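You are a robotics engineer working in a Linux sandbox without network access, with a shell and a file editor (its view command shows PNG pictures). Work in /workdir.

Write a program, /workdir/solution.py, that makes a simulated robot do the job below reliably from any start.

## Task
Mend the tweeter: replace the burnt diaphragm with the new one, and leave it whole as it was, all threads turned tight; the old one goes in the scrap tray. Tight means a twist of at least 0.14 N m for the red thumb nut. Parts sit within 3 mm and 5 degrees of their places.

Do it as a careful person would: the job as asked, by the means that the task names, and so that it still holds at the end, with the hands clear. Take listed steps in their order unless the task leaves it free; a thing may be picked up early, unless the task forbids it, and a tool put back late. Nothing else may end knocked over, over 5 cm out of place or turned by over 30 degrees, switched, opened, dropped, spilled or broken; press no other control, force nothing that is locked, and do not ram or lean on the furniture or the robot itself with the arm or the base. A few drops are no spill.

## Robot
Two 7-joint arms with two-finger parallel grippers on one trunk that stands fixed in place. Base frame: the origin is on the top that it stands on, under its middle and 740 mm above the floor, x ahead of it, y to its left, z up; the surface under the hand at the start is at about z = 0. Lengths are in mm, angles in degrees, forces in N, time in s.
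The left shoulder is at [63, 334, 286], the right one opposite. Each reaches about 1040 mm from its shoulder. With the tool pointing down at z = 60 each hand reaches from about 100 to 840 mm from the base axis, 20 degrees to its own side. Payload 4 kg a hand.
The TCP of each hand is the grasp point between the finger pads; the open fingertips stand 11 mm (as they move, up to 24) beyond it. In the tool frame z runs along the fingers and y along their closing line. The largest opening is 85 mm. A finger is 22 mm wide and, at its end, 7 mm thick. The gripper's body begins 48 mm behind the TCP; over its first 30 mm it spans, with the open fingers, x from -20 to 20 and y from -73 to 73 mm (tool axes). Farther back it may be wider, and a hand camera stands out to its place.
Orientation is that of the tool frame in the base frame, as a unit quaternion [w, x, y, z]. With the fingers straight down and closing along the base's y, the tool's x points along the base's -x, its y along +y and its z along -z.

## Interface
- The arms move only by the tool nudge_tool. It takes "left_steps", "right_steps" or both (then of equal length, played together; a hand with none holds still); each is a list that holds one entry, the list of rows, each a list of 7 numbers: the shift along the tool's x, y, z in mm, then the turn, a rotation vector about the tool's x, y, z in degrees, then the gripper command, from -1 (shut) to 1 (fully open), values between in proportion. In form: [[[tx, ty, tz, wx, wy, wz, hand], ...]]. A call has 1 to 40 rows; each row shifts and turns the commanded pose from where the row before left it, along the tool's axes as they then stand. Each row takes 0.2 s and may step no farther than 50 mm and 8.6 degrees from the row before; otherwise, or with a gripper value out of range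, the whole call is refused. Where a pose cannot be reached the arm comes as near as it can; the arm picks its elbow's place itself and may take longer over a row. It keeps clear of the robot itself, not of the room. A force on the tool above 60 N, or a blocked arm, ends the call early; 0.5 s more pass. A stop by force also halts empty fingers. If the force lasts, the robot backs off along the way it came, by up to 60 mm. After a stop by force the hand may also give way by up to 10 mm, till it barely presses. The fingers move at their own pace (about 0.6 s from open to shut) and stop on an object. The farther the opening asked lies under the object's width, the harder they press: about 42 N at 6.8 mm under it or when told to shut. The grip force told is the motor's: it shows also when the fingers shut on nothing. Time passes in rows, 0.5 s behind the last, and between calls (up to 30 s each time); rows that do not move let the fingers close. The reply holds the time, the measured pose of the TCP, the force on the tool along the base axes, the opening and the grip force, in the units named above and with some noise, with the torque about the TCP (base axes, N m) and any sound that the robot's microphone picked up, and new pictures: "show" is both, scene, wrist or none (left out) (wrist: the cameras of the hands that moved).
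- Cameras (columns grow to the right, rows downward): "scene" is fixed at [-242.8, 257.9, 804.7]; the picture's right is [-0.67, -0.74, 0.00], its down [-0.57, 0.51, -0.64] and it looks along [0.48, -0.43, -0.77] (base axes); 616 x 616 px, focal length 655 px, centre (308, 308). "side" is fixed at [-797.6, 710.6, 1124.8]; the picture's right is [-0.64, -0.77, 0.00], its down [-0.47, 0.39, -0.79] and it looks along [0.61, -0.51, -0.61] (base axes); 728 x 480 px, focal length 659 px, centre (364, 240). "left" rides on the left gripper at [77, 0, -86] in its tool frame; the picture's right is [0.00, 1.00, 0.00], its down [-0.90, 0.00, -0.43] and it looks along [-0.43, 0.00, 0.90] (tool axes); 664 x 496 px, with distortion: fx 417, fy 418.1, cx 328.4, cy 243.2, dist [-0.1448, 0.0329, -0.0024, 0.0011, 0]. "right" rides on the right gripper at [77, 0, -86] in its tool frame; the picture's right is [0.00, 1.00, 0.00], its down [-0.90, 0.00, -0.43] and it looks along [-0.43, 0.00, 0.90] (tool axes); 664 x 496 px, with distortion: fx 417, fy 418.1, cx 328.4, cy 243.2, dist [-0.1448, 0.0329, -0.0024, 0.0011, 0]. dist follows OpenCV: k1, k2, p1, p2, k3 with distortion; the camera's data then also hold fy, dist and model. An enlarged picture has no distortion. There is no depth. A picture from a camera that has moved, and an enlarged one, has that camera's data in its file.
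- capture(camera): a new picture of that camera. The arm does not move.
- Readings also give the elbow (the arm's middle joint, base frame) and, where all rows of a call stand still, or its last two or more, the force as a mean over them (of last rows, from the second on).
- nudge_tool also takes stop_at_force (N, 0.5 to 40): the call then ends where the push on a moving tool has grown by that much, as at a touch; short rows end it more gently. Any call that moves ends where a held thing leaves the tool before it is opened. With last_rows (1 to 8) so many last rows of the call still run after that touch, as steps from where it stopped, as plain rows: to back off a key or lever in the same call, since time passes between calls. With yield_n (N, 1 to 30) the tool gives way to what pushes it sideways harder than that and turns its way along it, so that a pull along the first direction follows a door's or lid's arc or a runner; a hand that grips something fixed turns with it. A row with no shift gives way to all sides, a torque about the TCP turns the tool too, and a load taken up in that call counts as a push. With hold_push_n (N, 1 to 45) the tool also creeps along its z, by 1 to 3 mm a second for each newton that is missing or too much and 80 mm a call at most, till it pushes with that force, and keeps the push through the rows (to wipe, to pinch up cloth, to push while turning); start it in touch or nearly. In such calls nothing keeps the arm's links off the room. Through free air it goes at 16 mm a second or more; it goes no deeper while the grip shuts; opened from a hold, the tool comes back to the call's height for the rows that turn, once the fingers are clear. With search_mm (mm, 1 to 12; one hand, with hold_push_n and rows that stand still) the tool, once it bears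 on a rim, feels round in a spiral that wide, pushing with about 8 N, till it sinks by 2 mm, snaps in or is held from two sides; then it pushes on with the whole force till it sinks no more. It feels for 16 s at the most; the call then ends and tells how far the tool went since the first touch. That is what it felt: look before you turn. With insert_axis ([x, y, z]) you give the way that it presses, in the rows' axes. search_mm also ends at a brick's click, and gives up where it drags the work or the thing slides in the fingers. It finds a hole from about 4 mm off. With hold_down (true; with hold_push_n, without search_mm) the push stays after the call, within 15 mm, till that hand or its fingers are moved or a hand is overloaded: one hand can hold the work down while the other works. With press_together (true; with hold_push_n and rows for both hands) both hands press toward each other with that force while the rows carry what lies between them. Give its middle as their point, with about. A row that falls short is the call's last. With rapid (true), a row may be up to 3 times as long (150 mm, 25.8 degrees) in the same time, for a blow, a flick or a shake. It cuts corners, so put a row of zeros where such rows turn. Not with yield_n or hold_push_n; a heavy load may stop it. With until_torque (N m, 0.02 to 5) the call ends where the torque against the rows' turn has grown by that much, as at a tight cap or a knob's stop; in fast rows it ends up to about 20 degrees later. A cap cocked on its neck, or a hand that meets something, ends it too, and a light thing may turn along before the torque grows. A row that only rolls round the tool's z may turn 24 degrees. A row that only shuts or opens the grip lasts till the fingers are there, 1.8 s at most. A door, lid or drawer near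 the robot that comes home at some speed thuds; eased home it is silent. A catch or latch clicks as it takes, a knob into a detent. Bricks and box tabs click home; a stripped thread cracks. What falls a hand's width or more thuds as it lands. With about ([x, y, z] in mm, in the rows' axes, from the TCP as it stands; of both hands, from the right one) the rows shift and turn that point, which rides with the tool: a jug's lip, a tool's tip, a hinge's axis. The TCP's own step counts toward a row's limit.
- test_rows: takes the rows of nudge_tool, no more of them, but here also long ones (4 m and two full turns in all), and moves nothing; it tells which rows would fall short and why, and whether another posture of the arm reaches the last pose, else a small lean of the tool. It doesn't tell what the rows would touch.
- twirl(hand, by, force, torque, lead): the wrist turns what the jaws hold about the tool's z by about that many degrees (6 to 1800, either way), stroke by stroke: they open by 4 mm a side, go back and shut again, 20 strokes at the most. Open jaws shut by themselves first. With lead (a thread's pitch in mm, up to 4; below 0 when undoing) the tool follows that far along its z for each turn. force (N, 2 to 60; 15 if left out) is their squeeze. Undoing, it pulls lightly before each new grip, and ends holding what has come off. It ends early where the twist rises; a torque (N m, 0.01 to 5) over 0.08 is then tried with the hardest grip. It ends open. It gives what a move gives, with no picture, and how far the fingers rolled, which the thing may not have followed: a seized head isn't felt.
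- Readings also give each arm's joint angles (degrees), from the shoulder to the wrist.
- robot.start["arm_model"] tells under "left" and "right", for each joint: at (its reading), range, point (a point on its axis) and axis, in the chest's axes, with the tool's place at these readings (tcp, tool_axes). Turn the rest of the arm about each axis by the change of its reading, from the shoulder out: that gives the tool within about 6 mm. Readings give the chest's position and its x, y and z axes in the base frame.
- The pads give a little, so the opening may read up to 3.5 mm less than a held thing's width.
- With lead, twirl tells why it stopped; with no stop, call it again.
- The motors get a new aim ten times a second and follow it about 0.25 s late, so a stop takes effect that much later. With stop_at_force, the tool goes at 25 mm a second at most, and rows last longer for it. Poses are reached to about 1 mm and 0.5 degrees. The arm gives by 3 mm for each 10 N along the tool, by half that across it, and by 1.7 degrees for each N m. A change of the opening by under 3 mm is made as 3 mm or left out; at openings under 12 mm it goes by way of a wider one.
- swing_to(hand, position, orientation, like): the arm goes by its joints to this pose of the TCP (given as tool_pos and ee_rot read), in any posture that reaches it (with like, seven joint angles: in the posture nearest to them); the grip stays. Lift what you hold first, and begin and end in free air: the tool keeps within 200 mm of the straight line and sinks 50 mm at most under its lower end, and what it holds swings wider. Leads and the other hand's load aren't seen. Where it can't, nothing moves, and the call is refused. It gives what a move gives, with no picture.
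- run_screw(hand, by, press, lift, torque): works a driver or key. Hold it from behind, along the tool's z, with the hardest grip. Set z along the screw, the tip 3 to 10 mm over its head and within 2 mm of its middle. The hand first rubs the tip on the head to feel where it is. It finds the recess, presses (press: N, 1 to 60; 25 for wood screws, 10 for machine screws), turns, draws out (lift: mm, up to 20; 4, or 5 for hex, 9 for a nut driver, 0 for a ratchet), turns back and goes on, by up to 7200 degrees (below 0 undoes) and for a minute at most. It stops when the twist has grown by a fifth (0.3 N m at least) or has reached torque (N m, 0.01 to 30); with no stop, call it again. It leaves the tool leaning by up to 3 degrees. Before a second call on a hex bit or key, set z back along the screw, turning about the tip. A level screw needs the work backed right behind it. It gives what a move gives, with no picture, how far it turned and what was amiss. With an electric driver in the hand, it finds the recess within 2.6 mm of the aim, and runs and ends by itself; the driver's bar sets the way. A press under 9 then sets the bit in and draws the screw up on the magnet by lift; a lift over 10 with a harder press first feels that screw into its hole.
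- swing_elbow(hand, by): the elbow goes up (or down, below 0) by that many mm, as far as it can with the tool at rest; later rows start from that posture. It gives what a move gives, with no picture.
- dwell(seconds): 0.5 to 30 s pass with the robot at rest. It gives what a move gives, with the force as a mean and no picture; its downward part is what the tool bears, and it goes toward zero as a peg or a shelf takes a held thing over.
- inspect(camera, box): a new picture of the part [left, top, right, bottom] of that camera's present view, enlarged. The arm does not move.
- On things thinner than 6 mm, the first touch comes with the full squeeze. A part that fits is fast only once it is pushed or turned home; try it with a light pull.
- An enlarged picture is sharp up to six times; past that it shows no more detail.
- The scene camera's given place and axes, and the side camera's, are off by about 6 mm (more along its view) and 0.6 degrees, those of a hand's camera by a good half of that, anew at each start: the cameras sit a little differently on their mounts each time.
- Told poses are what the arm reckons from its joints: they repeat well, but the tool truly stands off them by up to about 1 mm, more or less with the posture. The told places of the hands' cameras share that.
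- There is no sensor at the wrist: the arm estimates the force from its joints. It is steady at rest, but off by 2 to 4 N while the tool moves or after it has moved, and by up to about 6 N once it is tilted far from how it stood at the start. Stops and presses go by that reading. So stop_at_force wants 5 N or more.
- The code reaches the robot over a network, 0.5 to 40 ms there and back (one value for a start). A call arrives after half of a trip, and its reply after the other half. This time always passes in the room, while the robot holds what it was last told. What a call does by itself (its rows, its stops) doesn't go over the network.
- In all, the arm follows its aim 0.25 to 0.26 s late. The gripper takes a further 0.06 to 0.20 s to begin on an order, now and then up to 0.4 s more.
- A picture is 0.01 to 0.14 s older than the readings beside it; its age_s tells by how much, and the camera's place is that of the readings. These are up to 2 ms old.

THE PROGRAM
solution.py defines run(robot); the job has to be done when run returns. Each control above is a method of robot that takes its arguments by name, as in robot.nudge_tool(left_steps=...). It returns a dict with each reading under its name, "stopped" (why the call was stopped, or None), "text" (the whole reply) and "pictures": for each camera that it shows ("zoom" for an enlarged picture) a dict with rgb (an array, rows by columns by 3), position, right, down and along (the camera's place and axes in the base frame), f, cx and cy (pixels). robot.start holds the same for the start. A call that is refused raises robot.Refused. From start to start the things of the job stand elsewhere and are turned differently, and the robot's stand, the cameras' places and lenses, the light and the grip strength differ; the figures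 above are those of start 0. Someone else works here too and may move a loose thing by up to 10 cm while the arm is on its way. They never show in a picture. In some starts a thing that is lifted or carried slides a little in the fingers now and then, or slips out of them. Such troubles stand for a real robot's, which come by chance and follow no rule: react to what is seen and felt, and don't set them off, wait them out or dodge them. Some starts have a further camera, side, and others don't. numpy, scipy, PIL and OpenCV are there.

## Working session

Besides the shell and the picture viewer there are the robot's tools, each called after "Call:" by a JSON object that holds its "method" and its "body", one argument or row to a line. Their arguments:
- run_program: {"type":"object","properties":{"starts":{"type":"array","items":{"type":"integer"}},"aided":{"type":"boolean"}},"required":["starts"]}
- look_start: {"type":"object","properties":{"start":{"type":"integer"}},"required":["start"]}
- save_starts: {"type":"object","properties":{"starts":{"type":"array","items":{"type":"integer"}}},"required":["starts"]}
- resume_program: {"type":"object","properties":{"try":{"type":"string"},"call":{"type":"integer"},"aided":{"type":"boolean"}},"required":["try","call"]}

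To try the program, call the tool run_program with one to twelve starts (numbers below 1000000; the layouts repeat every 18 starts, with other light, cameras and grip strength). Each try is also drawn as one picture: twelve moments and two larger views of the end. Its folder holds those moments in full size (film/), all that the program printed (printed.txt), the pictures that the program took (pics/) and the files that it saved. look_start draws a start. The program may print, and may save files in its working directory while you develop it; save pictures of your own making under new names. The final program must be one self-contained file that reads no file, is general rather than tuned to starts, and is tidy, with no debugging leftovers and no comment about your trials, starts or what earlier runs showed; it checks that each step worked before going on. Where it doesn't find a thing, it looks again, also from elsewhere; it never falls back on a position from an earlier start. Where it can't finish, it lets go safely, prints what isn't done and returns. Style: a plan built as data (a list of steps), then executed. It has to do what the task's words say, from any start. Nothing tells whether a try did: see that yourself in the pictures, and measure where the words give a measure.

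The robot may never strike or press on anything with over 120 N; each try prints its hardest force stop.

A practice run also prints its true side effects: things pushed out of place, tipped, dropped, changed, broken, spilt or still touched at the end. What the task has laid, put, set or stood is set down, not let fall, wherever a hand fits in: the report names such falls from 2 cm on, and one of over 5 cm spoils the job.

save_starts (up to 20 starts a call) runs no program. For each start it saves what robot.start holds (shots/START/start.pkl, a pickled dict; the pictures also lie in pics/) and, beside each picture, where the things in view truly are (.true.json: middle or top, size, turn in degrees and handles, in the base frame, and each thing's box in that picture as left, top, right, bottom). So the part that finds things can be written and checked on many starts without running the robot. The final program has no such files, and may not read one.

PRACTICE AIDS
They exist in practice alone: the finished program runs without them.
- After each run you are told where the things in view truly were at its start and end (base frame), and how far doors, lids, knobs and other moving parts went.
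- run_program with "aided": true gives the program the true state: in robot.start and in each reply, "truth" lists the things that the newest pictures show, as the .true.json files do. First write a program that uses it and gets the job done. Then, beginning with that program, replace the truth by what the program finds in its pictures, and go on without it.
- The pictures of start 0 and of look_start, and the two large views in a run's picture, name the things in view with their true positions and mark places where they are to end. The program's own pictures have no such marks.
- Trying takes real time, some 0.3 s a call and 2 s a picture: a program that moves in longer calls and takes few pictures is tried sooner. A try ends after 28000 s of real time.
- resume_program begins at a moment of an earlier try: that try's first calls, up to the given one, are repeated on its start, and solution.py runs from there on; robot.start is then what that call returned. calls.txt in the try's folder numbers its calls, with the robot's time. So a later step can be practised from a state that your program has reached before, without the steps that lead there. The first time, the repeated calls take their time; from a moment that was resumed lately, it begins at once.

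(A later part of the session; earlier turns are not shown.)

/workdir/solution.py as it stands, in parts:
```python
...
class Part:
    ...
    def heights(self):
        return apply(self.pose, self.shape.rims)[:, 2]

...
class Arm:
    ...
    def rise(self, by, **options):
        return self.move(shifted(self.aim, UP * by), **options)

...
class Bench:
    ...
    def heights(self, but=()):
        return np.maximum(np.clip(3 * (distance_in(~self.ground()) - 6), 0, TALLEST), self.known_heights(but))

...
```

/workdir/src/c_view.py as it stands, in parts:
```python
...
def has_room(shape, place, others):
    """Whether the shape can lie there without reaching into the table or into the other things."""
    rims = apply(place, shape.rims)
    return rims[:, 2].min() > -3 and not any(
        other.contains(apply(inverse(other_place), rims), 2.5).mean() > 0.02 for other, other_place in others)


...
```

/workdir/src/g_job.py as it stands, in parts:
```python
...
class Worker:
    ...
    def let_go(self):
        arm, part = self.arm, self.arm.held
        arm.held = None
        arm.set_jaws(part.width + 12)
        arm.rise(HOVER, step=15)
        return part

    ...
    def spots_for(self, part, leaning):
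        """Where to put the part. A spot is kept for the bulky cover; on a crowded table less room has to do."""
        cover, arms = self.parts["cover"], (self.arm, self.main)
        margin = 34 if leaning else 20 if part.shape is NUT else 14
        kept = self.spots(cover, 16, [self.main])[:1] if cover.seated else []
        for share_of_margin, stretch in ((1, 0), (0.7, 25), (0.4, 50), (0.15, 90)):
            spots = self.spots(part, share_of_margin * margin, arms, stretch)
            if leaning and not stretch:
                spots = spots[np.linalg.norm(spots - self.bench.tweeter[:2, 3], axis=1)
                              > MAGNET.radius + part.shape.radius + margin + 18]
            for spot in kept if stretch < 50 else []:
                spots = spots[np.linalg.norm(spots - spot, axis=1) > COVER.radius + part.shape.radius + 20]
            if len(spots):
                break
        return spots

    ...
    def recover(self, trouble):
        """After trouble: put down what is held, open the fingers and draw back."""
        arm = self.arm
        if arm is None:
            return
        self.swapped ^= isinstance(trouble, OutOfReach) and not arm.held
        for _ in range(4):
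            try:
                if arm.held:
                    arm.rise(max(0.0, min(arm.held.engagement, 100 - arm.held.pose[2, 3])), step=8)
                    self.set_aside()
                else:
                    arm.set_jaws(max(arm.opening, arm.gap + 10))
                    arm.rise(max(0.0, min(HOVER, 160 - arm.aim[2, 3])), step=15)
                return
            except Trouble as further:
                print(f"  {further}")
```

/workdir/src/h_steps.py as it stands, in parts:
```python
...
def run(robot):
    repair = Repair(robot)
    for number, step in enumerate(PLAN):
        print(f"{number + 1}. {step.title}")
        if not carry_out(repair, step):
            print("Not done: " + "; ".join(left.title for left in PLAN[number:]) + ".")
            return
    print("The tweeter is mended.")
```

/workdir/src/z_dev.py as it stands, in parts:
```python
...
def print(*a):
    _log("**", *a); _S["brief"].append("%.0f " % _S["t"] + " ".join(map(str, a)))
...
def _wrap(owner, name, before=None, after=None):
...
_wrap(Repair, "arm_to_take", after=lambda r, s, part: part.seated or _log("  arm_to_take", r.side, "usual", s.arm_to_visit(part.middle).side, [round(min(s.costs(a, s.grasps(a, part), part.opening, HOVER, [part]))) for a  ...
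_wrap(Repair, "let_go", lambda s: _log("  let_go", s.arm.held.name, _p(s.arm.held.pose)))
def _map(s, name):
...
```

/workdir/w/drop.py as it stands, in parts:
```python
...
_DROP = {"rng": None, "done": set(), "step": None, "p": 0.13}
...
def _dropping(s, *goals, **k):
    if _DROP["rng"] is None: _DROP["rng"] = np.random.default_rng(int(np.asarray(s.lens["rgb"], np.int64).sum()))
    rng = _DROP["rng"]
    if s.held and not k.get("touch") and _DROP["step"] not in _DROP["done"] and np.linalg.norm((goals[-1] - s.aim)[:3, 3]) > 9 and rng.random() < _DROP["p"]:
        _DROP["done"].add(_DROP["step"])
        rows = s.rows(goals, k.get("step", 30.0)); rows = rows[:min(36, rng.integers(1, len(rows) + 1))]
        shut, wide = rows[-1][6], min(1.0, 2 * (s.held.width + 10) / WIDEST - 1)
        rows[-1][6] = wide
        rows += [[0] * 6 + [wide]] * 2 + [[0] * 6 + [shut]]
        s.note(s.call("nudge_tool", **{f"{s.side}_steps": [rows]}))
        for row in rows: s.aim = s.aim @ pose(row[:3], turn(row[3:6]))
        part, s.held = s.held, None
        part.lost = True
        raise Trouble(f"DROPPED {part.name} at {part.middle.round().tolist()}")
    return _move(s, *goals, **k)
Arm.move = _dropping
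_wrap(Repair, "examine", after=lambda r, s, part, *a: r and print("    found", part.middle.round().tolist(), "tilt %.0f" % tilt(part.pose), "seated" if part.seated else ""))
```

```bash
cd /workdir; python3 - <<'EOF'
def sub(path, old, new):
    s = open(path).read()
    assert s.count(old) == 1, (path, old, s.count(old))
    open(path, "w").write(s.replace(old, new))
G="src/g_job.py"
sub("src/c_view.py", "rims), 2.5).mean()", "rims), 3.3).mean()")
sub(G, "if cover.seated else []", "if cover.seated and not cover.attempted else []")
sub(G, '''            except Trouble as further:
                print(f"  {further}")
''', '''            except Trouble as further:
                print(f"  {further}")

    def give_up(self):
        """Lower what is still held till it bears, and let go of it."""
        arm = self.arm
        if arm and arm.held:
            with contextlib.suppress(Trouble):
                arm.rise(-arm.held.heights.min() - 8, step=5, touch=5)
                self.let_go()
''')
sub("src/h_steps.py", '''            print("Not done: "''', '''            repair.give_up()
            print("Not done: "''')
sub("src/z_dev.py", '''_wrap(Repair, "let_go",''', '''_wrap(Repair, "spots", after=lambda r, s, part, margin, arms, stretch=0: (print if stretch else _log)("    spots", part.name, "margin %.0f" % margin, len(r), r[:1].tolist()))
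_wrap(Repair, "let_go",''')
d=open('w/drop.py').read()
d=d.replace('rng.random() < _DROP["p"]','rng.random() < min(0.25, 0.03 + 0.0006 * np.linalg.norm((goals[-1] - s.aim)[:3, 3]))').replace('print("    found", part.middle','print("    found", part.name[:5], part.middle')
open('w/drop5.py','w').write(d)
EOF
w/build final; awk 'length > 120' solution.py; python3 w/unused.py; sed -n '/def spots(/,/def set_aside/p' solution.py; w/build w/drop5.py
```

```text
1750 solution.py
never loaded ['_', 'run', '__init__']
[]
    def spots(self, part, margin, arms, stretch=0.0):
        """The bare spots in the arms' reach that leave that margin round the part, the handiest first."""
        spots = self.bench.free_spots(part.shape.radius + margin, but=[part])
        for arm in arms:
            spots = spots[abs(np.linalg.norm(spots - arm.shoulder[:2], axis=1) - 465) < 175 + stretch]
        return spots

    def spots_for(self, part, leaning):
        """Where to put the part. A spot is kept for the bulky cover; on a crowded table less room has to do."""
        cover, arms = self.parts["cover"], (self.arm, self.main)
        margin = 34 if leaning else 20 if part.shape is NUT else 14
        kept = self.spots(cover, 16, [self.main])[:1] if cover.seated and not cover.attempted else []
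        for share_of_margin, stretch in ((1, 0), (0.7, 25), (0.4, 50), (0.15, 90)):
            spots = self.spots(part, share_of_margin * margin, arms, stretch)
            if leaning and not stretch:
                spots = spots[np.linalg.norm(spots - self.bench.tweeter[:2, 3], axis=1)
                              > MAGNET.radius + part.shape.radius + margin + 18]
            for spot in kept if stretch < 50 else []:
                spots = spots[np.linalg.norm(spots - spot, axis=1) > COVER.radius + part.shape.radius + 20]
            if len(spots):
                break
        return spots

    def set_aside(self):
1860 solution.py
```

Call:
{"method": "run_program", "body": {
  "starts": [54,72,58,60,63,64,66,68,70,73,75,69],
  "aided": true
}}

```text
start 54: the program ran to its end; ended at 871 s after 473 calls; force stops 0; side effects: none; picture: runs/024_start54/film.png
truly, at the start (base frame, mm): tweeter magnet middle [172.0, -103.0, 43.0], turned -114.0 degrees; new diaphragm middle [213.0, -371.0, 18.0], turned -137.0 degrees; tweeter cover middle [172.0, -103.0, 75.0], turned -114.0 degrees; red thumb nut middle [153.0, -147.0, 85.0], turned -114.0 degrees; red thumb nut middle [192.0, -58.0, 85.0], turned -114.0 degrees; scrap tray top [205.0, 139.0, 4.0], turned -117.0 degrees; tweeter leaflet middle [476.0, -6.0, 133.0], turned -78.0 degrees; teal t-shirt middle [381.0, -582.0, 48.0], its own corners (two of the hem, then the upper outer ends) [[373.0, -488.0, 7.0], [400.0, -592.0, 6.0], [252.0, -501.0, 16.0], [440.0, -513.0, 5.0]], the middle of its top edge [349.0, -692.0, 9.0], 12% lying open
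truly, at the end (base frame, mm): tweeter magnet middle [173.0, -103.0, 43.0], turned -115.0 degrees; new diaphragm middle [173.0, -102.0, 60.0], turned -122.0 degrees; tweeter cover middle [173.0, -103.0, 75.0], turned -115.0 degrees; red thumb nut middle [152.0, -147.0, 85.0], turned 97.0 degrees; red thumb nut middle [193.0, -58.0, 85.0], turned 76.0 degrees; burnt diaphragm middle [210.0, 122.0, 14.0], turned -53.0 degrees; scrap tray top [205.0, 139.0, 4.0], turned -117.0 degrees; scrap tray middle [205.0, 139.0, 15.0], turned -117.0 degrees; blue shorts middle [103.0, -593.0, 90.0], its own corners (two of the hem, then the upper outer ends) [[123.0, -549.0, 67.0], [-26.0, -567.0, 25.0], [-7.0, -662.0, 33.0], [136.0, -669.0, 24.0]], the middle of its top edge [35.0, -605.0, 40.0], 18% lying open; tweeter leaflet middle [476.0, -6.0, 133.0], turned -78.0 degrees; spares board middle [230.0, -302.0, 4.0], turned -80.0 degrees; beige shorts middle [101.0, -583.0, 30.0], its own corners (two of the hem, then the upper outer ends) [[109.0, -538.0, 5.0], [-22.0, -548.0, 5.0], [-20.0, -652.0, 9.0], [129.0, -677.0, 6.0]], the middle of its top edge [23.0, -604.0, 5.0], 18% lying open; teal t-shirt middle [381.0, -582.0, 48.0], its own corners (two of the hem, then the upper outer ends) [[373.0, -488.0, 7.0], [400.0, -592.0, 6.0], [252.0, -501.0, 16.0], [440.0, -513.0, 5.0]], the middle of its top edge [349.0, -692.0, 9.0], 12% lying open
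90     found new d [213.0, -372.0, 16.0] tilt 0 
457   DROPPED clamp ring at [314.0, -214.0, 55.0]
465     found clamp [304.0, -223.0, 10.0] tilt 10 
871 The tweeter is mended.
sim 871 wall 1999 cpu 87 calls 473

start 72: the program ran to its end; ended at 943 s after 459 calls; force stops 0; side effects: none; picture: runs/024_start72/film.png
truly, at the start (base frame, mm): tweeter magnet middle [172.0, -103.0, 43.0], turned -114.0 degrees; new diaphragm middle [213.0, -371.0, 18.0], turned -137.0 degrees; tweeter cover middle [172.0, -103.0, 75.0], turned -114.0 degrees; red thumb nut middle [152.0, -148.0, 85.0], turned -114.0 degrees; red thumb nut middle [192.0, -58.0, 85.0], turned -114.0 degrees; scrap tray top [205.0, 139.0, 4.0], turned -117.0 degrees; tweeter leaflet middle [476.0, -6.0, 133.0], turned -78.0 degrees; teal t-shirt middle [380.0, -582.0, 48.0], its own corners (two of the hem, then the upper outer ends) [[372.0, -488.0, 7.0], [400.0, -592.0, 6.0], [251.0, -501.0, 16.0], [440.0, -513.0, 5.0]], the middle of its top edge [348.0, -692.0, 9.0], 12% lying open; cable reeler supply drum middle [980.0, 130.0, 290.0], turned to 0.0 degrees (shut 0.0, open 360.0)
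truly, at the end (base frame, mm): tweeter magnet middle [171.0, -103.0, 43.0], turned -116.0 degrees; new diaphragm middle [171.0, -103.0, 59.0], turned -115.0 degrees; tweeter cover middle [172.0, -102.0, 75.0], turned -116.0 degrees; red thumb nut middle [150.0, -147.0, 85.0], turned 34.0 degrees; red thumb nut middle [192.0, -59.0, 85.0], turned 75.0 degrees; burnt diaphragm middle [211.0, 124.0, 14.0], turned -53.0 degrees; scrap tray top [205.0, 139.0, 4.0], turned -117.0 degrees; scrap tray middle [205.0, 139.0, 15.0], turned -117.0 degrees; blue shorts middle [103.0, -593.0, 90.0], its own corners (two of the hem, then the upper outer ends) [[123.0, -549.0, 67.0], [-26.0, -567.0, 25.0], [-7.0, -662.0, 33.0], [136.0, -669.0, 24.0]], the middle of its top edge [35.0, -605.0, 40.0], 18% lying open; tweeter leaflet middle [476.0, -6.0, 133.0], turned -78.0 degrees; spares board middle [229.0, -302.0, 4.0], turned -80.0 degrees; beige shorts middle [100.0, -584.0, 30.0], its own corners (two of the hem, then the upper outer ends) [[109.0, -538.0, 5.0], [-23.0, -548.0, 5.0], [-20.0, -652.0, 9.0], [129.0, -677.0, 6.0]], the middle of its top edge [23.0, -604.0, 5.0], 18% lying open; teal t-shirt middle [380.0, -582.0, 48.0], its own corners (two of the hem, then the upper outer ends) [[372.0, -488.0, 7.0], [400.0, -592.0, 6.0], [251.0, -501.0, 16.0], [440.0, -513.0, 5.0]], the middle of its top edge [348.0, -692.0, 9.0], 12% lying open
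truly, parts that move: cable reeler supply drum turns from 0 (shut) to 360 (open) degrees: 0 at the start, 0 to 0 on the way, 0 at the end
90     found new d [212.0, -372.0, 15.0] tilt 0 
468     land 5.26
506     found cover [317.0, -116.0, 18.0] tilt 0 
943 The tweeter is mended.
sim 943 wall 2146 cpu 92 calls 459

start 58: the program ran to its end; ended at 1072 s after 548 calls; force stops 0; side effects: none; picture: runs/024_start58/film.png
truly, at the start (base frame, mm): tweeter magnet middle [212.0, -113.0, 43.0], turned -36.0 degrees; new diaphragm middle [309.0, -389.0, 18.0], turned -112.0 degrees; tweeter cover middle [212.0, -113.0, 75.0], turned -36.0 degrees; red thumb nut middle [252.0, -142.0, 85.0], turned -36.0 degrees; red thumb nut middle [173.0, -84.0, 85.0], turned -36.0 degrees; scrap tray top [267.0, 125.0, 4.0], turned -104.0 degrees; tweeter leaflet middle [523.0, -132.0, 133.0], turned -90.0 degrees; scrap tray middle [267.0, 125.0, 15.0], turned -104.0 degrees; spares board middle [277.0, -360.0, 4.0], turned -70.0 degrees; teal t-shirt middle [381.0, -582.0, 48.0], its own corners (two of the hem, then the upper outer ends) [[373.0, -488.0, 7.0], [400.0, -592.0, 6.0], [252.0, -501.0, 16.0], [440.0, -513.0, 5.0]], the middle of its top edge [349.0, -692.0, 9.0], 12% lying open
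truly, at the end (base frame, mm): tweeter magnet middle [212.0, -113.0, 43.0], turned -36.0 degrees; new diaphragm middle [212.0, -113.0, 59.0], turned -67.0 degrees; clamp ring middle [441.0, 147.0, 6.0], turned -35.0 degrees; tweeter cover middle [330.0, -199.0, 19.0], turned 26.0 degrees; red thumb nut middle [222.0, -216.0, 7.0], turned 34.0 degrees; red thumb nut middle [213.0, -9.0, 7.0], turned 52.0 degrees; burnt diaphragm middle [267.0, 128.0, 14.0], turned -45.0 degrees; scrap tray top [266.0, 126.0, 4.0], turned -104.0 degrees; scrap tray middle [266.0, 126.0, 15.0], turned -104.0 degrees; tweeter leaflet middle [530.0, -130.0, 133.0], turned -92.0 degrees; blue shorts middle [103.0, -593.0, 90.0], its own corners (two of the hem, then the upper outer ends) [[123.0, -549.0, 67.0], [-26.0, -567.0, 25.0], [-7.0, -662.0, 33.0], [136.0, -669.0, 24.0]], the middle of its top edge [35.0, -605.0, 40.0], 18% lying open; beige shorts middle [101.0, -583.0, 30.0], its own corners (two of the hem, then the upper outer ends) [[109.0, -538.0, 5.0], [-22.0, -548.0, 5.0], [-20.0, -652.0, 9.0], [129.0, -677.0, 6.0]], the middle of its top edge [23.0, -604.0, 5.0], 18% lying open; teal t-shirt middle [381.0, -582.0, 48.0], its own corners (two of the hem, then the upper outer ends) [[373.0, -488.0, 7.0], [400.0, -592.0, 6.0], [252.0, -501.0, 16.0], [440.0, -513.0, 5.0]], the middle of its top edge [349.0, -692.0, 9.0], 12% lying open
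56     found new d [309.0, -389.0, 17.0] tilt 0 
336   DROPPED burnt diaphragm at [212.0, -113.0, 66.0]
345     found burnt [213.0, -112.0, 58.0] tilt 0 seated
463   DROPPED clamp ring at [261.0, -87.0, 94.0]
515     found clamp [317.0, -63.0, 5.0] tilt 180 
777   the clamp ring is nowhere to be seen
1011     found clamp [355.0, -98.0, 29.0] tilt 90 
1044   the clamp ring found no rest there
1056   the clamp ring found no rest there
1056   the left arm finds no way there
1058   the left arm finds no way there
1059   the left arm finds no way there
1059   the clamp ring is still in the hand
1061   the left arm finds no way there
1062   the left arm finds no way there
1064   the left arm finds no way there
1065   the left arm finds no way there
1072 Not done: put the clamp ring back; put the cover back; screw the first nut tight; screw the second nut tight; see that the burnt diaphragm is still in the tray; draw the hand back.
sim 1072 wall 2256 cpu 370 calls 548

start 60: the program ran to its end; ended at 968 s after 476 calls; force stops 0; side effects: none; picture: runs/024_start60/film.png
truly, at the start (base frame, mm): tweeter magnet middle [190.0, -61.0, 43.0], turned -71.0 degrees; new diaphragm middle [297.0, -334.0, 18.0], turned -59.0 degrees; tweeter cover middle [190.0, -61.0, 75.0], turned -71.0 degrees; red thumb nut middle [206.0, -107.0, 85.0], turned -71.0 degrees; red thumb nut middle [174.0, -14.0, 85.0], turned -71.0 degrees; scrap tray top [183.0, 170.0, 4.0], turned -78.0 degrees; tweeter leaflet middle [533.0, -18.0, 133.0], turned -80.0 degrees; spares board middle [277.0, -270.0, 4.0], turned -52.0 degrees; scrap tray middle [183.0, 170.0, 15.0], turned -78.0 degrees; teal t-shirt middle [381.0, -582.0, 48.0], its own corners (two of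 the hem, then the upper outer ends) [[373.0, -488.0, 7.0], [400.0, -592.0, 6.0], [252.0, -501.0, 16.0], [440.0, -513.0, 5.0]], the middle of its top edge [349.0, -692.0, 9.0], 12% lying open
truly, at the end (base frame, mm): tweeter magnet middle [190.0, -60.0, 43.0], turned -71.0 degrees; tweeter cover middle [190.0, -61.0, 75.0], turned -72.0 degrees; red thumb nut middle [206.0, -107.0, 85.0], turned 136.0 degrees; red thumb nut middle [174.0, -14.0, 85.0], turned 111.0 degrees; burnt diaphragm middle [184.0, 141.0, 14.0], turned -63.0 degrees; scrap tray top [183.0, 170.0, 4.0], turned -78.0 degrees; scrap tray middle [183.0, 170.0, 15.0], turned -78.0 degrees; blue shorts middle [103.0, -593.0, 90.0], its own corners (two of the hem, then the upper outer ends) [[123.0, -549.0, 67.0], [-26.0, -567.0, 25.0], [-7.0, -662.0, 33.0], [136.0, -669.0, 24.0]], the middle of its top edge [35.0, -605.0, 40.0], 18% lying open; tweeter leaflet middle [533.0, -18.0, 133.0], turned -80.0 degrees; beige shorts middle [101.0, -583.0, 30.0], its own corners (two of the hem, then the upper outer ends) [[109.0, -538.0, 5.0], [-22.0, -548.0, 5.0], [-20.0, -652.0, 9.0], [129.0, -677.0, 6.0]], the middle of its top edge [23.0, -604.0, 5.0], 18% lying open; teal t-shirt middle [381.0, -582.0, 48.0], its own corners (two of the hem, then the upper outer ends) [[373.0, -488.0, 7.0], [400.0, -592.0, 6.0], [252.0, -501.0, 16.0], [440.0, -513.0, 5.0]], the middle of its top edge [349.0, -692.0, 9.0], 12% lying open; spares board middle [277.0, -270.0, 4.0], turned -52.0 degrees
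56     found new d [296.0, -333.0, 16.0] tilt 0 
170   DROPPED first nut at [202.0, -65.0, 116.0]
178     found first [197.0, -57.0, 100.0] tilt 0 
342   DROPPED clamp ring at [190.0, -60.0, 80.0]
352     found clamp [191.0, -59.0, 66.0] tilt 0 seated
405   DROPPED burnt diaphragm at [187.0, 136.0, 59.0]
413     found burnt [184.0, 141.0, 11.0] tilt 0 
448   DROPPED new diaphragm at [270.0, -117.0, 72.0]
458     found new d [277.0, -126.0, 19.0] tilt 32 
550     found clamp [359.0, 16.0, 6.0] tilt 0 
968 The tweeter is mended.
sim 968 wall 2147 cpu 155 calls 476

start 63: the program ran to its end; ended at 724 s after 326 calls; force stops 0; side effects: none; picture: runs/024_start63/film.png
truly, at the start (base frame, mm): tweeter magnet middle [197.0, -17.0, 43.0], turned -97.0 degrees; new diaphragm middle [239.0, -302.0, 18.0], turned 110.0 degrees; tweeter cover middle [197.0, -17.0, 75.0], turned -97.0 degrees; red thumb nut middle [191.0, -65.0, 85.0], turned -97.0 degrees; red thumb nut middle [203.0, 32.0, 85.0], turned -97.0 degrees; scrap tray top [202.0, 163.0, 4.0], turned -105.0 degrees; tweeter leaflet middle [536.0, 32.0, 133.0], turned -102.0 degrees; spares board middle [283.0, -274.0, 4.0], turned -79.0 degrees; scrap tray middle [202.0, 163.0, 15.0], turned -105.0 degrees
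truly, at the end (base frame, mm): tweeter magnet middle [197.0, -17.0, 43.0], turned -97.0 degrees; new diaphragm middle [196.0, -17.0, 59.0], turned 87.0 degrees; clamp ring middle [196.0, -17.0, 67.0], turned -100.0 degrees; tweeter cover middle [378.0, 4.0, 23.0], turned -31.0 degrees; red thumb nut middle [284.0, -70.0, 7.0], turned -8.0 degrees; red thumb nut middle [221.0, -116.0, 7.0], turned -24.0 degrees; burnt diaphragm middle [201.0, 163.0, 14.0], turned -50.0 degrees; scrap tray top [202.0, 163.0, 4.0], turned -105.0 degrees; tweeter leaflet middle [537.0, 32.0, 133.0], turned -102.0 degrees; scrap tray middle [202.0, 163.0, 15.0], turned -105.0 degrees; spares board middle [283.0, -274.0, 4.0], turned -79.0 degrees; blue shorts middle [103.0, -593.0, 90.0], its own corners (two of the hem, then the upper outer ends) [[123.0, -549.0, 67.0], [-26.0, -567.0, 25.0], [-7.0, -662.0, 33.0], [136.0, -669.0, 24.0]], the middle of its top edge [35.0, -605.0, 40.0], 18% lying open; beige shorts middle [100.0, -584.0, 30.0], its own corners (two of the hem, then the upper outer ends) [[109.0, -538.0, 5.0], [-23.0, -548.0, 5.0], [-20.0, -652.0, 9.0], [129.0, -677.0, 6.0]], the middle of its top edge [23.0, -604.0, 5.0], 18% lying open; teal t-shirt middle [380.0, -582.0, 48.0], its own corners (two of the hem, then the upper outer ends) [[372.0, -488.0, 7.0], [400.0, -592.0, 6.0], [251.0, -501.0, 16.0], [440.0, -513.0, 5.0]], the middle of its top edge [348.0, -692.0, 9.0], 12% lying open
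56     found new d [239.0, -302.0, 15.0] tilt 0 
327   DROPPED cover at [197.0, -16.0, 136.0]
336     found cover [196.0, -17.0, 74.0] tilt 0 seated
507   DROPPED cover at [236.0, 12.0, 122.0]
699     found cover [378.0, 4.0, 23.0] tilt 149 
699   the cover lies with its knob out of reach
718   the cover lies with its knob out of reach
720   the cover lies with its knob out of reach
722   the cover lies with its knob out of reach
723   the cover lies with its knob out of reach
724 Not done: put the cover back; screw the first nut tight; screw the second nut tight; see that the burnt diaphragm is still in the tray; draw the hand back.
sim 724 wall 1664 cpu 235 calls 326

start 64: the program ran to its end; ended at 1411 s after 827 calls; force stops 0; side effects: none; picture: runs/024_start64/film.png
truly, at the start (base frame, mm): tweeter magnet middle [213.0, -110.0, 43.0], turned -67.0 degrees; new diaphragm middle [328.0, -269.0, 15.0], turned 0.0 degrees; tweeter cover middle [213.0, -110.0, 75.0], turned -67.0 degrees; red thumb nut middle [232.0, -155.0, 85.0], turned -67.0 degrees; red thumb nut middle [195.0, -64.0, 85.0], turned -67.0 degrees; scrap tray top [277.0, 136.0, 4.0], turned -88.0 degrees; scrap tray middle [277.0, 136.0, 15.0], turned -88.0 degrees; tweeter leaflet middle [560.0, -73.0, 133.0], turned -104.0 degrees; spares board middle [255.0, -307.0, 4.0], turned -79.0 degrees; teal t-shirt middle [380.0, -582.0, 48.0], its own corners (two of the hem, then the upper outer ends) [[372.0, -488.0, 7.0], [400.0, -592.0, 6.0], [251.0, -501.0, 16.0], [440.0, -513.0, 5.0]], the middle of its top edge [348.0, -692.0, 9.0], 12% lying open
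truly, at the end (base frame, mm): tweeter magnet middle [213.0, -110.0, 43.0], turned -67.0 degrees; new diaphragm middle [213.0, -110.0, 59.0], turned -1.0 degrees; tweeter cover middle [213.0, -110.0, 75.0], turned -67.0 degrees; red thumb nut middle [213.0, -9.0, 7.0], turned 11.0 degrees; red thumb nut middle [307.0, -39.0, 11.0], turned -136.0 degrees; burnt diaphragm middle [276.0, 138.0, 14.0], turned -43.0 degrees; scrap tray top [277.0, 136.0, 4.0], turned -88.0 degrees; scrap tray middle [277.0, 136.0, 15.0], turned -88.0 degrees; tweeter leaflet middle [560.0, -73.0, 133.0], turned -104.0 degrees; spares board middle [255.0, -307.0, 4.0], turned -79.0 degrees; blue shorts middle [103.0, -593.0, 90.0], its own corners (two of the hem, then the upper outer ends) [[123.0, -549.0, 67.0], [-26.0, -567.0, 25.0], [-7.0, -662.0, 33.0], [136.0, -669.0, 24.0]], the middle of its top edge [35.0, -605.0, 40.0], 18% lying open; beige shorts middle [100.0, -584.0, 30.0], its own corners (two of the hem, then the upper outer ends) [[109.0, -538.0, 5.0], [-23.0, -548.0, 5.0], [-20.0, -652.0, 9.0], [129.0, -677.0, 6.0]], the middle of its top edge [23.0, -604.0, 5.0], 18% lying open; teal t-shirt middle [380.0, -582.0, 48.0], its own corners (two of the hem, then the upper outer ends) [[372.0, -488.0, 7.0], [400.0, -592.0, 6.0], [251.0, -501.0, 16.0], [440.0, -513.0, 5.0]], the middle of its top edge [348.0, -692.0, 9.0], 12% lying open
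 first [303.0, -26.0, 10.0] tilt 90 
718   the first nut won't stand upright
726     found first [304.0, -25.0, 10.0] tilt 90 
758     found first [303.0, -24.0, 10.0] tilt 90 
789     found first [305.0, -27.0, 10.0] tilt 90 
820     found first [305.0, -29.0, 10.0] tilt 90 
851     found first [305.0, -28.0, 10.0] tilt 90 
882     found first [305.0, -29.0, 11.0] tilt 90 
907   the first nut won't stand upright
916     found first [306.0, -27.0, 11.0] tilt 90 
947     found first [301.0, -32.0, 10.0] tilt 90 
979     found first [301.0, -32.0, 11.0] tilt 90 
1011     found first [294.0, -37.0, 11.0] tilt 90 
1042     found first [305.0, -30.0, 11.0] tilt 90 
1073     found first [305.0, -30.0, 10.0] tilt 90 
1098   the first nut won't stand upright
1106     found first [311.0, -27.0, 10.0] tilt 90 
1138     found first [292.0, -40.0, 10.0] tilt 90 
1170     found first [308.0, -31.0, 11.0] tilt 90 
1201     found first [304.0, -30.0, 11.0] tilt 90 
1232     found first [304.0, -30.0, 11.0] tilt 90 
1263     found first [299.0, -34.0, 10.0] tilt 90 
1288   the first nut won't stand upright
1297     found first [307.0, -30.0, 11.0] tilt 90 
1328     found first [302.0, -34.0, 12.0] tilt 90 
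1359     found first [307.0, -31.0, 11.0] tilt 90 
1391     found first [298.0, -37.0, 10.0] tilt 90 
1409   the first nut slipped out of the fingers
1411 Not done: screw the first nut tight; screw the second nut tight; see that the burnt diaphragm is still in the tray; draw the hand back.
sim 1411 wall 2769 cpu 325 calls 827

start 66: the program ran to its end; ended at 899 s after 461 calls; force stops 0; side effects: none; picture: runs/024_start66/film.png
truly, at the start (base frame, mm): tweeter magnet middle [234.0, -159.0, 43.0], turned -104.0 degrees; new diaphragm middle [237.0, -382.0, 18.0], turned -11.0 degrees; tweeter cover middle [234.0, -159.0, 75.0], turned -104.0 degrees; red thumb nut middle [223.0, -207.0, 85.0], turned -104.0 degrees; red thumb nut middle [246.0, -111.0, 85.0], turned -104.0 degrees; scrap tray top [277.0, 154.0, 4.0], turned -68.0 degrees; tweeter leaflet middle [507.0, -36.0, 133.0], turned -83.0 degrees; teal t-shirt middle [380.0, -582.0, 48.0], its own corners (two of the hem, then the upper outer ends) [[372.0, -488.0, 7.0], [400.0, -592.0, 6.0], [251.0, -501.0, 16.0], [440.0, -513.0, 5.0]], the middle of its top edge [348.0, -692.0, 9.0], 12% lying open; spares board middle [262.0, -340.0, 4.0], turned -93.0 degrees; blue shorts middle [103.0, -593.0, 90.0], its own corners (two of the hem, then the upper outer ends) [[123.0, -549.0, 67.0], [-26.0, -567.0, 25.0], [-7.0, -662.0, 33.0], [136.0, -669.0, 24.0]], the middle of its top edge [35.0, -605.0, 40.0], 18% lying open; scrap tray middle [277.0, 154.0, 15.0], turned -68.0 degrees
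truly, at the end (base frame, mm): tweeter magnet middle [235.0, -159.0, 43.0], turned -104.0 degrees; new diaphragm middle [236.0, -159.0, 60.0], turned -32.0 degrees; tweeter cover middle [236.0, -159.0, 75.0], turned -104.0 degrees; red thumb nut middle [224.0, -207.0, 85.0], turned 150.0 degrees; red thumb nut middle [247.0, -112.0, 85.0], turned 78.0 degrees; burnt diaphragm middle [281.0, 153.0, 14.0], turned -38.0 degrees; scrap tray top [277.0, 154.0, 4.0], turned -68.0 degrees; blue shorts middle [103.0, -593.0, 90.0], its own corners (two of the hem, then the upper outer ends) [[123.0, -549.0, 67.0], [-26.0, -567.0, 25.0], [-7.0, -662.0, 33.0], [136.0, -669.0, 24.0]], the middle of its top edge [35.0, -605.0, 40.0], 18% lying open; tweeter leaflet middle [507.0, -36.0, 133.0], turned -83.0 degrees; spares board middle [262.0, -340.0, 4.0], turned -93.0 degrees; scrap tray middle [277.0, 154.0, 15.0], turned -68.0 degrees; beige shorts middle [100.0, -584.0, 30.0], its own corners (two of the hem, then the upper outer ends) [[109.0, -538.0, 5.0], [-23.0, -548.0, 5.0], [-20.0, -652.0, 9.0], [129.0, -677.0, 6.0]], the middle of its top edge [23.0, -604.0, 5.0], 18% lying open; teal t-shirt middle [380.0, -582.0, 48.0], its own corners (two of the hem, then the upper outer ends) [[372.0, -488.0, 7.0], [400.0, -592.0, 6.0], [251.0, -501.0, 16.0], [440.0, -513.0, 5.0]], the middle of its top edge [348.0, -692.0, 9.0], 12% lying open
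56     found new d [237.0, -381.0, 15.0] tilt 0 
424     land 3.77
670   the jaws did not close on the second nut
696     found secon [276.0, -73.0, 7.0] tilt 5 
717   DROPPED second nut at [252.0, -136.0, 116.0]
726     found secon [254.0, -132.0, 84.0] tilt 0 
899 The tweeter is mended.
sim 899 wall 2053 cpu 90 calls 461

start 68: the program ran to its end; ended at 1376 s after 642 calls; force stops 0; side effects: none; picture: runs/024_start68/film.png
truly, at the start (base frame, mm): tweeter magnet middle [177.0, -23.0, 43.0], turned -97.0 degrees; new diaphragm middle [286.0, -308.0, 18.0], turned 113.0 degrees; tweeter cover middle [177.0, -23.0, 75.0], turned -97.0 degrees; red thumb nut middle [171.0, -72.0, 85.0], turned -97.0 degrees; red thumb nut middle [183.0, 25.0, 85.0], turned -97.0 degrees; scrap tray top [251.0, 144.0, 4.0], turned -92.0 degrees; tweeter leaflet middle [520.0, -73.0, 133.0], turned -80.0 degrees; scrap tray middle [251.0, 144.0, 15.0], turned -92.0 degrees; spares board middle [280.0, -358.0, 4.0], turned -85.0 degrees
truly, at the end (base frame, mm): tweeter magnet middle [178.0, -23.0, 43.0], turned -98.0 degrees; tweeter cover middle [178.0, -24.0, 75.0], turned -98.0 degrees; red thumb nut middle [171.0, -72.0, 85.0], turned 60.0 degrees; red thumb nut middle [184.0, 26.0, 85.0], turned 85.0 degrees; burnt diaphragm middle [250.0, 145.0, 14.0], turned -44.0 degrees; scrap tray top [251.0, 144.0, 4.0], turned -92.0 degrees; scrap tray middle [251.0, 144.0, 15.0], turned -92.0 degrees; blue shorts middle [103.0, -593.0, 90.0], its own corners (two of the hem, then the upper outer ends) [[123.0, -549.0, 67.0], [-26.0, -567.0, 25.0], [-7.0, -662.0, 33.0], [136.0, -669.0, 24.0]], the middle of its top edge [35.0, -605.0, 40.0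], 18% lying open; tweeter leaflet middle [520.0, -73.0, 133.0], turned -80.0 degrees; beige shorts middle [101.0, -583.0, 30.0], its own corners (two of the hem, then the upper outer ends) [[109.0, -538.0, 5.0], [-22.0, -548.0, 5.0], [-20.0, -652.0, 9.0], [129.0, -677.0, 6.0]], the middle of its top edge [23.0, -604.0, 5.0], 18% lying open; teal t-shirt middle [381.0, -582.0, 48.0], its own corners (two of the hem, then the upper outer ends) [[373.0, -488.0, 7.0], [400.0, -592.0, 6.0], [252.0, -501.0, 16.0], [440.0, -513.0, 5.0]], the middle of its top edge [349.0, -692.0, 9.0], 12% lying open
57     found new d [286.0, -307.0, 16.0] tilt 0 
385   DROPPED new diaphragm at [207.0, -54.0, 99.0]
436     found new d [228.0, -112.0, 20.0] tilt 151 
463     found new d [228.0, -113.0, 22.0] tilt 151 
491     found new d [228.0, -112.0, 21.0] tilt 151 
516     found new d [229.0, -112.0, 19.0] tilt 152 
543     found new d [228.0, -112.0, 21.0] tilt 151 
561   the new diaphragm can't be made out
572     found new d [229.0, -113.0, 22.0] tilt 151 
598     found new d [228.0, -112.0, 21.0] tilt 151 
624     found new d [229.0, -112.0, 21.0] tilt 151 
648     found new d [228.0, -113.0, 22.0] tilt 151 
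672     found new d [228.0, -112.0, 21.0] tilt 151 
689   the new diaphragm can't be made out
699     found new d [228.0, -112.0, 21.0] tilt 150 
726     found new d [229.0, -112.0, 21.0] tilt 151 
754     found new d [228.0, -112.0, 21.0] tilt 150 
795     found new d [343.0, -218.0, 27.0] tilt 90 
841     found new d [337.0, -225.0, 8.0] tilt 0 
901   DROPPED clamp ring at [231.0, -198.0, 55.0]
909     found clamp [228.0, -195.0, 6.0] tilt 0 
1029     found first [123.0, -135.0, 6.0] tilt 0 
1199   DROPPED second nut at [245.0, -41.0, 90.0]
1208     found secon [252.0, -40.0, 6.0] tilt 0 
1376 The tweeter is mended.
sim 1376 wall 2904 cpu 380 calls 642

start 70: the program ran to its end; ended at 757 s after 406 calls; force stops 0; side effects: none; picture: runs/024_start70/film.png
truly, at the start (base frame, mm): tweeter magnet middle [205.0, -34.0, 43.0], turned -123.0 degrees; new diaphragm middle [320.0, -255.0, 18.0], turned 53.0 degrees; tweeter cover middle [205.0, -34.0, 75.0], turned -123.0 degrees; red thumb nut middle [178.0, -75.0, 85.0], turned -123.0 degrees; red thumb nut middle [231.0, 8.0, 85.0], turned -123.0 degrees; scrap tray top [265.0, 170.0, 4.0], turned -92.0 degrees; tweeter leaflet middle [533.0, -101.0, 133.0], turned -73.0 degrees; spares board middle [252.0, -284.0, 4.0], turned -102.0 degrees; scrap tray middle [265.0, 170.0, 15.0], turned -92.0 degrees; teal t-shirt middle [380.0, -582.0, 48.0], its own corners (two of the hem, then the upper outer ends) [[372.0, -488.0, 7.0], [400.0, -592.0, 6.0], [251.0, -501.0, 16.0], [440.0, -513.0, 5.0]], the middle of its top edge [348.0, -692.0, 9.0], 12% lying open
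truly, at the end (base frame, mm): tweeter magnet middle [203.0, -33.0, 43.0], turned -123.0 degrees; new diaphragm middle [203.0, -33.0, 59.0], turned -3.0 degrees; tweeter cover middle [202.0, -34.0, 75.0], turned -123.0 degrees; red thumb nut middle [176.0, -74.0, 85.0], turned 87.0 degrees; red thumb nut middle [230.0, 8.0, 85.0], turned 71.0 degrees; burnt diaphragm middle [263.0, 168.0, 14.0], turned -38.0 degrees; scrap tray top [265.0, 170.0, 4.0], turned -92.0 degrees; scrap tray middle [265.0, 170.0, 15.0], turned -92.0 degrees; blue shorts middle [103.0, -593.0, 90.0], its own corners (two of the hem, then the upper outer ends) [[123.0, -549.0, 67.0], [-26.0, -567.0, 25.0], [-7.0, -662.0, 33.0], [136.0, -669.0, 24.0]], the middle of its top edge [35.0, -605.0, 40.0], 18% lying open; beige shorts middle [100.0, -584.0, 30.0], its own corners (two of the hem, then the upper outer ends) [[109.0, -538.0, 5.0], [-23.0, -548.0, 5.0], [-20.0, -652.0, 9.0], [129.0, -677.0, 6.0]], the middle of its top edge [23.0, -604.0, 5.0], 18% lying open; teal t-shirt middle [380.0, -582.0, 48.0], its own corners (two of the hem, then the upper outer ends) [[372.0, -488.0, 7.0], [400.0, -592.0, 6.0], [251.0, -501.0, 16.0], [440.0, -513.0, 5.0]], the middle of its top edge [348.0, -692.0, 9.0], 12% lying open
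57     found new d [320.0, -255.0, 16.0] tilt 0 
756 The tweeter is mended.
sim 756 wall 1789 cpu 63 calls 406

start 73: the program ran to its end; ended at 812 s after 411 calls; force stops 0; side effects: none; picture: runs/024_start73/film.png
truly, at the start (base frame, mm): tweeter magnet middle [371.0, -168.0, 43.0], turned -30.0 degrees; new diaphragm middle [605.0, -74.0, 18.0], turned -95.0 degrees; tweeter cover middle [371.0, -168.0, 75.0], turned -30.0 degrees; red thumb nut middle [414.0, -192.0, 85.0], turned -30.0 degrees; red thumb nut middle [329.0, -143.0, 85.0], turned -30.0 degrees; scrap tray top [136.0, -124.0, 4.0], turned -17.0 degrees; spares board middle [574.0, -109.0, 4.0], turned -3.0 degrees; tweeter leaflet middle [355.0, 141.0, 133.0], turned 15.0 degrees; teal t-shirt middle [882.0, 30.0, 48.0], its own corners (two of the hem, then the upper outer ends) [[788.0, 22.0, 7.0], [892.0, 50.0, 6.0], [801.0, -99.0, 16.0], [813.0, 90.0, 5.0]], the middle of its top edge [992.0, -2.0, 9.0], 12% lying open; flight case left latch middle [788.0, -667.0, -25.0], turned to 0.0 degrees (shut 0.0, open 70.0)
truly, at the end (base frame, mm): tweeter magnet middle [371.0, -167.0, 43.0], turned -30.0 degrees; new diaphragm middle [371.0, -167.0, 59.0], turned -150.0 degrees; tweeter cover middle [372.0, -167.0, 75.0], turned -31.0 degrees; red thumb nut middle [413.0, -191.0, 85.0], turned 167.0 degrees; red thumb nut middle [328.0, -142.0, 85.0], turned 159.0 degrees; burnt diaphragm middle [137.0, -124.0, 14.0], turned 69.0 degrees; scrap tray top [136.0, -123.0, 4.0], turned -17.0 degrees; cable reeler supply drum middle [170.0, 630.0, 290.0], turned to 0.0 degrees (shut 0.0, open 360.0); cable reeler crank middle [606.0, 630.0, 302.0], turned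 to 0.0 degrees (shut 0.0, open 360.0); scrap tray middle [136.0, -123.0, 15.0], turned -17.0 degrees; spares board middle [574.0, -109.0, 4.0], turned -3.0 degrees; tweeter leaflet middle [355.0, 141.0, 133.0], turned 15.0 degrees
truly, parts that move: flight case left latch turns from 0 (shut) to 70 (open) degrees: 0 at the start, 0 to 0 on the way, 0 at the end; cable reeler supply drum turns from 0 (shut) to 360 (open) degrees: 0 at the start, 0 to 0 on the way, 0 at the end; cable reeler crank turns from 0 (shut) to 360 (open) degrees: 0 at the start, 0 to 0 on the way, 0 at the end
57     found new d [603.0, -73.0, 15.0] tilt 0 
349     found burnt [136.0, -123.0, 12.0] tilt 0 
812 The tweeter is mended.
sim 812 wall 1910 cpu 77 calls 411

start 75: the program ran to its end; ended at 767 s after 406 calls; force stops 0; side effects: none; picture: runs/024_start75/film.png
truly, at the start (base frame, mm): tweeter magnet middle [409.0, -186.0, 43.0], turned 9.0 degrees; new diaphragm middle [568.0, -106.0, 18.0], turned -143.0 degrees; tweeter cover middle [409.0, -186.0, 75.0], turned 9.0 degrees; red thumb nut middle [458.0, -179.0, 85.0], turned 9.0 degrees; red thumb nut middle [361.0, -194.0, 85.0], turned 9.0 degrees; scrap tray top [146.0, -101.0, 4.0], turned 10.0 degrees; tweeter leaflet middle [338.0, 135.0, 133.0], turned 1.0 degrees; spares board middle [623.0, -132.0, 4.0], turned 5.0 degrees
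truly, at the end (base frame, mm): tweeter magnet middle [408.0, -185.0, 43.0], turned 7.0 degrees; new diaphragm middle [408.0, -186.0, 60.0], turned -159.0 degrees; tweeter cover middle [408.0, -185.0, 75.0], turned 7.0 degrees; red thumb nut middle [457.0, -179.0, 85.0], turned -168.0 degrees; red thumb nut middle [360.0, -192.0, 85.0], turned -145.0 degrees; burnt diaphragm middle [154.0, -85.0, 14.0], turned 77.0 degrees; scrap tray top [146.0, -101.0, 4.0], turned 10.0 degrees; scrap tray middle [146.0, -101.0, 15.0], turned 10.0 degrees; spares board middle [623.0, -132.0, 4.0], turned 5.0 degrees; tweeter leaflet middle [338.0, 135.0, 133.0], turned 1.0 degrees
55     found new d [567.0, -106.0, 16.0] tilt 0 
767 The tweeter is mended.
sim 767 wall 1803 cpu 63 calls 406

start 69: the program ran to its end; ended at 1039 s after 501 calls; force stops 0; side effects: none; picture: runs/024_start69/film.png
truly, at the start (base frame, mm): tweeter magnet middle [418.0, -41.0, 43.0], turned 37.0 degrees; new diaphragm middle [614.0, -20.0, 15.0], turned -167.0 degrees; tweeter cover middle [418.0, -41.0, 75.0], turned 37.0 degrees; red thumb nut middle [458.0, -11.0, 85.0], turned 37.0 degrees; red thumb nut middle [379.0, -70.0, 85.0], turned 37.0 degrees; scrap tray top [187.0, -113.0, 4.0], turned -25.0 degrees; tweeter leaflet middle [404.0, 166.0, 133.0], turned 0.0 degrees; spares board middle [698.0, -67.0, 4.0], turned 11.0 degrees
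truly, at the end (base frame, mm): tweeter magnet middle [418.0, -40.0, 43.0], turned 36.0 degrees; new diaphragm middle [419.0, -40.0, 60.0], turned -160.0 degrees; tweeter cover middle [419.0, -39.0, 75.0], turned 36.0 degrees; red thumb nut middle [458.0, -11.0, 85.0], turned -131.0 degrees; red thumb nut middle [379.0, -69.0, 85.0], turned -115.0 degrees; burnt diaphragm middle [191.0, -100.0, 14.0], turned 60.0 degrees; scrap tray top [187.0, -113.0, 4.0], turned -25.0 degrees; cable reeler supply drum middle [220.0, 630.0, 290.0], turned to 0.0 degrees (shut 0.0, open 360.0); tweeter leaflet middle [404.0, 166.0, 133.0], turned 0.0 degrees; scrap tray middle [187.0, -113.0, 15.0], turned -25.0 degrees
truly, parts that move: cable reeler supply drum turns from 0 (shut) to 360 (open) degrees: 0 at the start, 0 to 0 on the way, 0 at the end; cable reeler crank turns from 0 (shut) to 360 (open) degrees: 0 at the start, 0 to 0 on the way, 0 at the end
54     found new d [615.0, -19.0, 13.0] tilt 13 
306   the cover slipped out of the fingers
316     found cover [419.0, -40.0, 75.0] tilt 0 seated
359   DROPPED cover at [419.0, -40.0, 110.0]
369     found cover [419.0, -39.0, 74.0] tilt 0 seated
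544   DROPPED cover at [420.0, -40.0, 118.0]
554     found cover [433.0, -60.0, 86.0] tilt 18 
643     land 13.99
656     land 15.90
1039 The tweeter is mended.
sim 1039 wall 2413 cpu 225 calls 501
```

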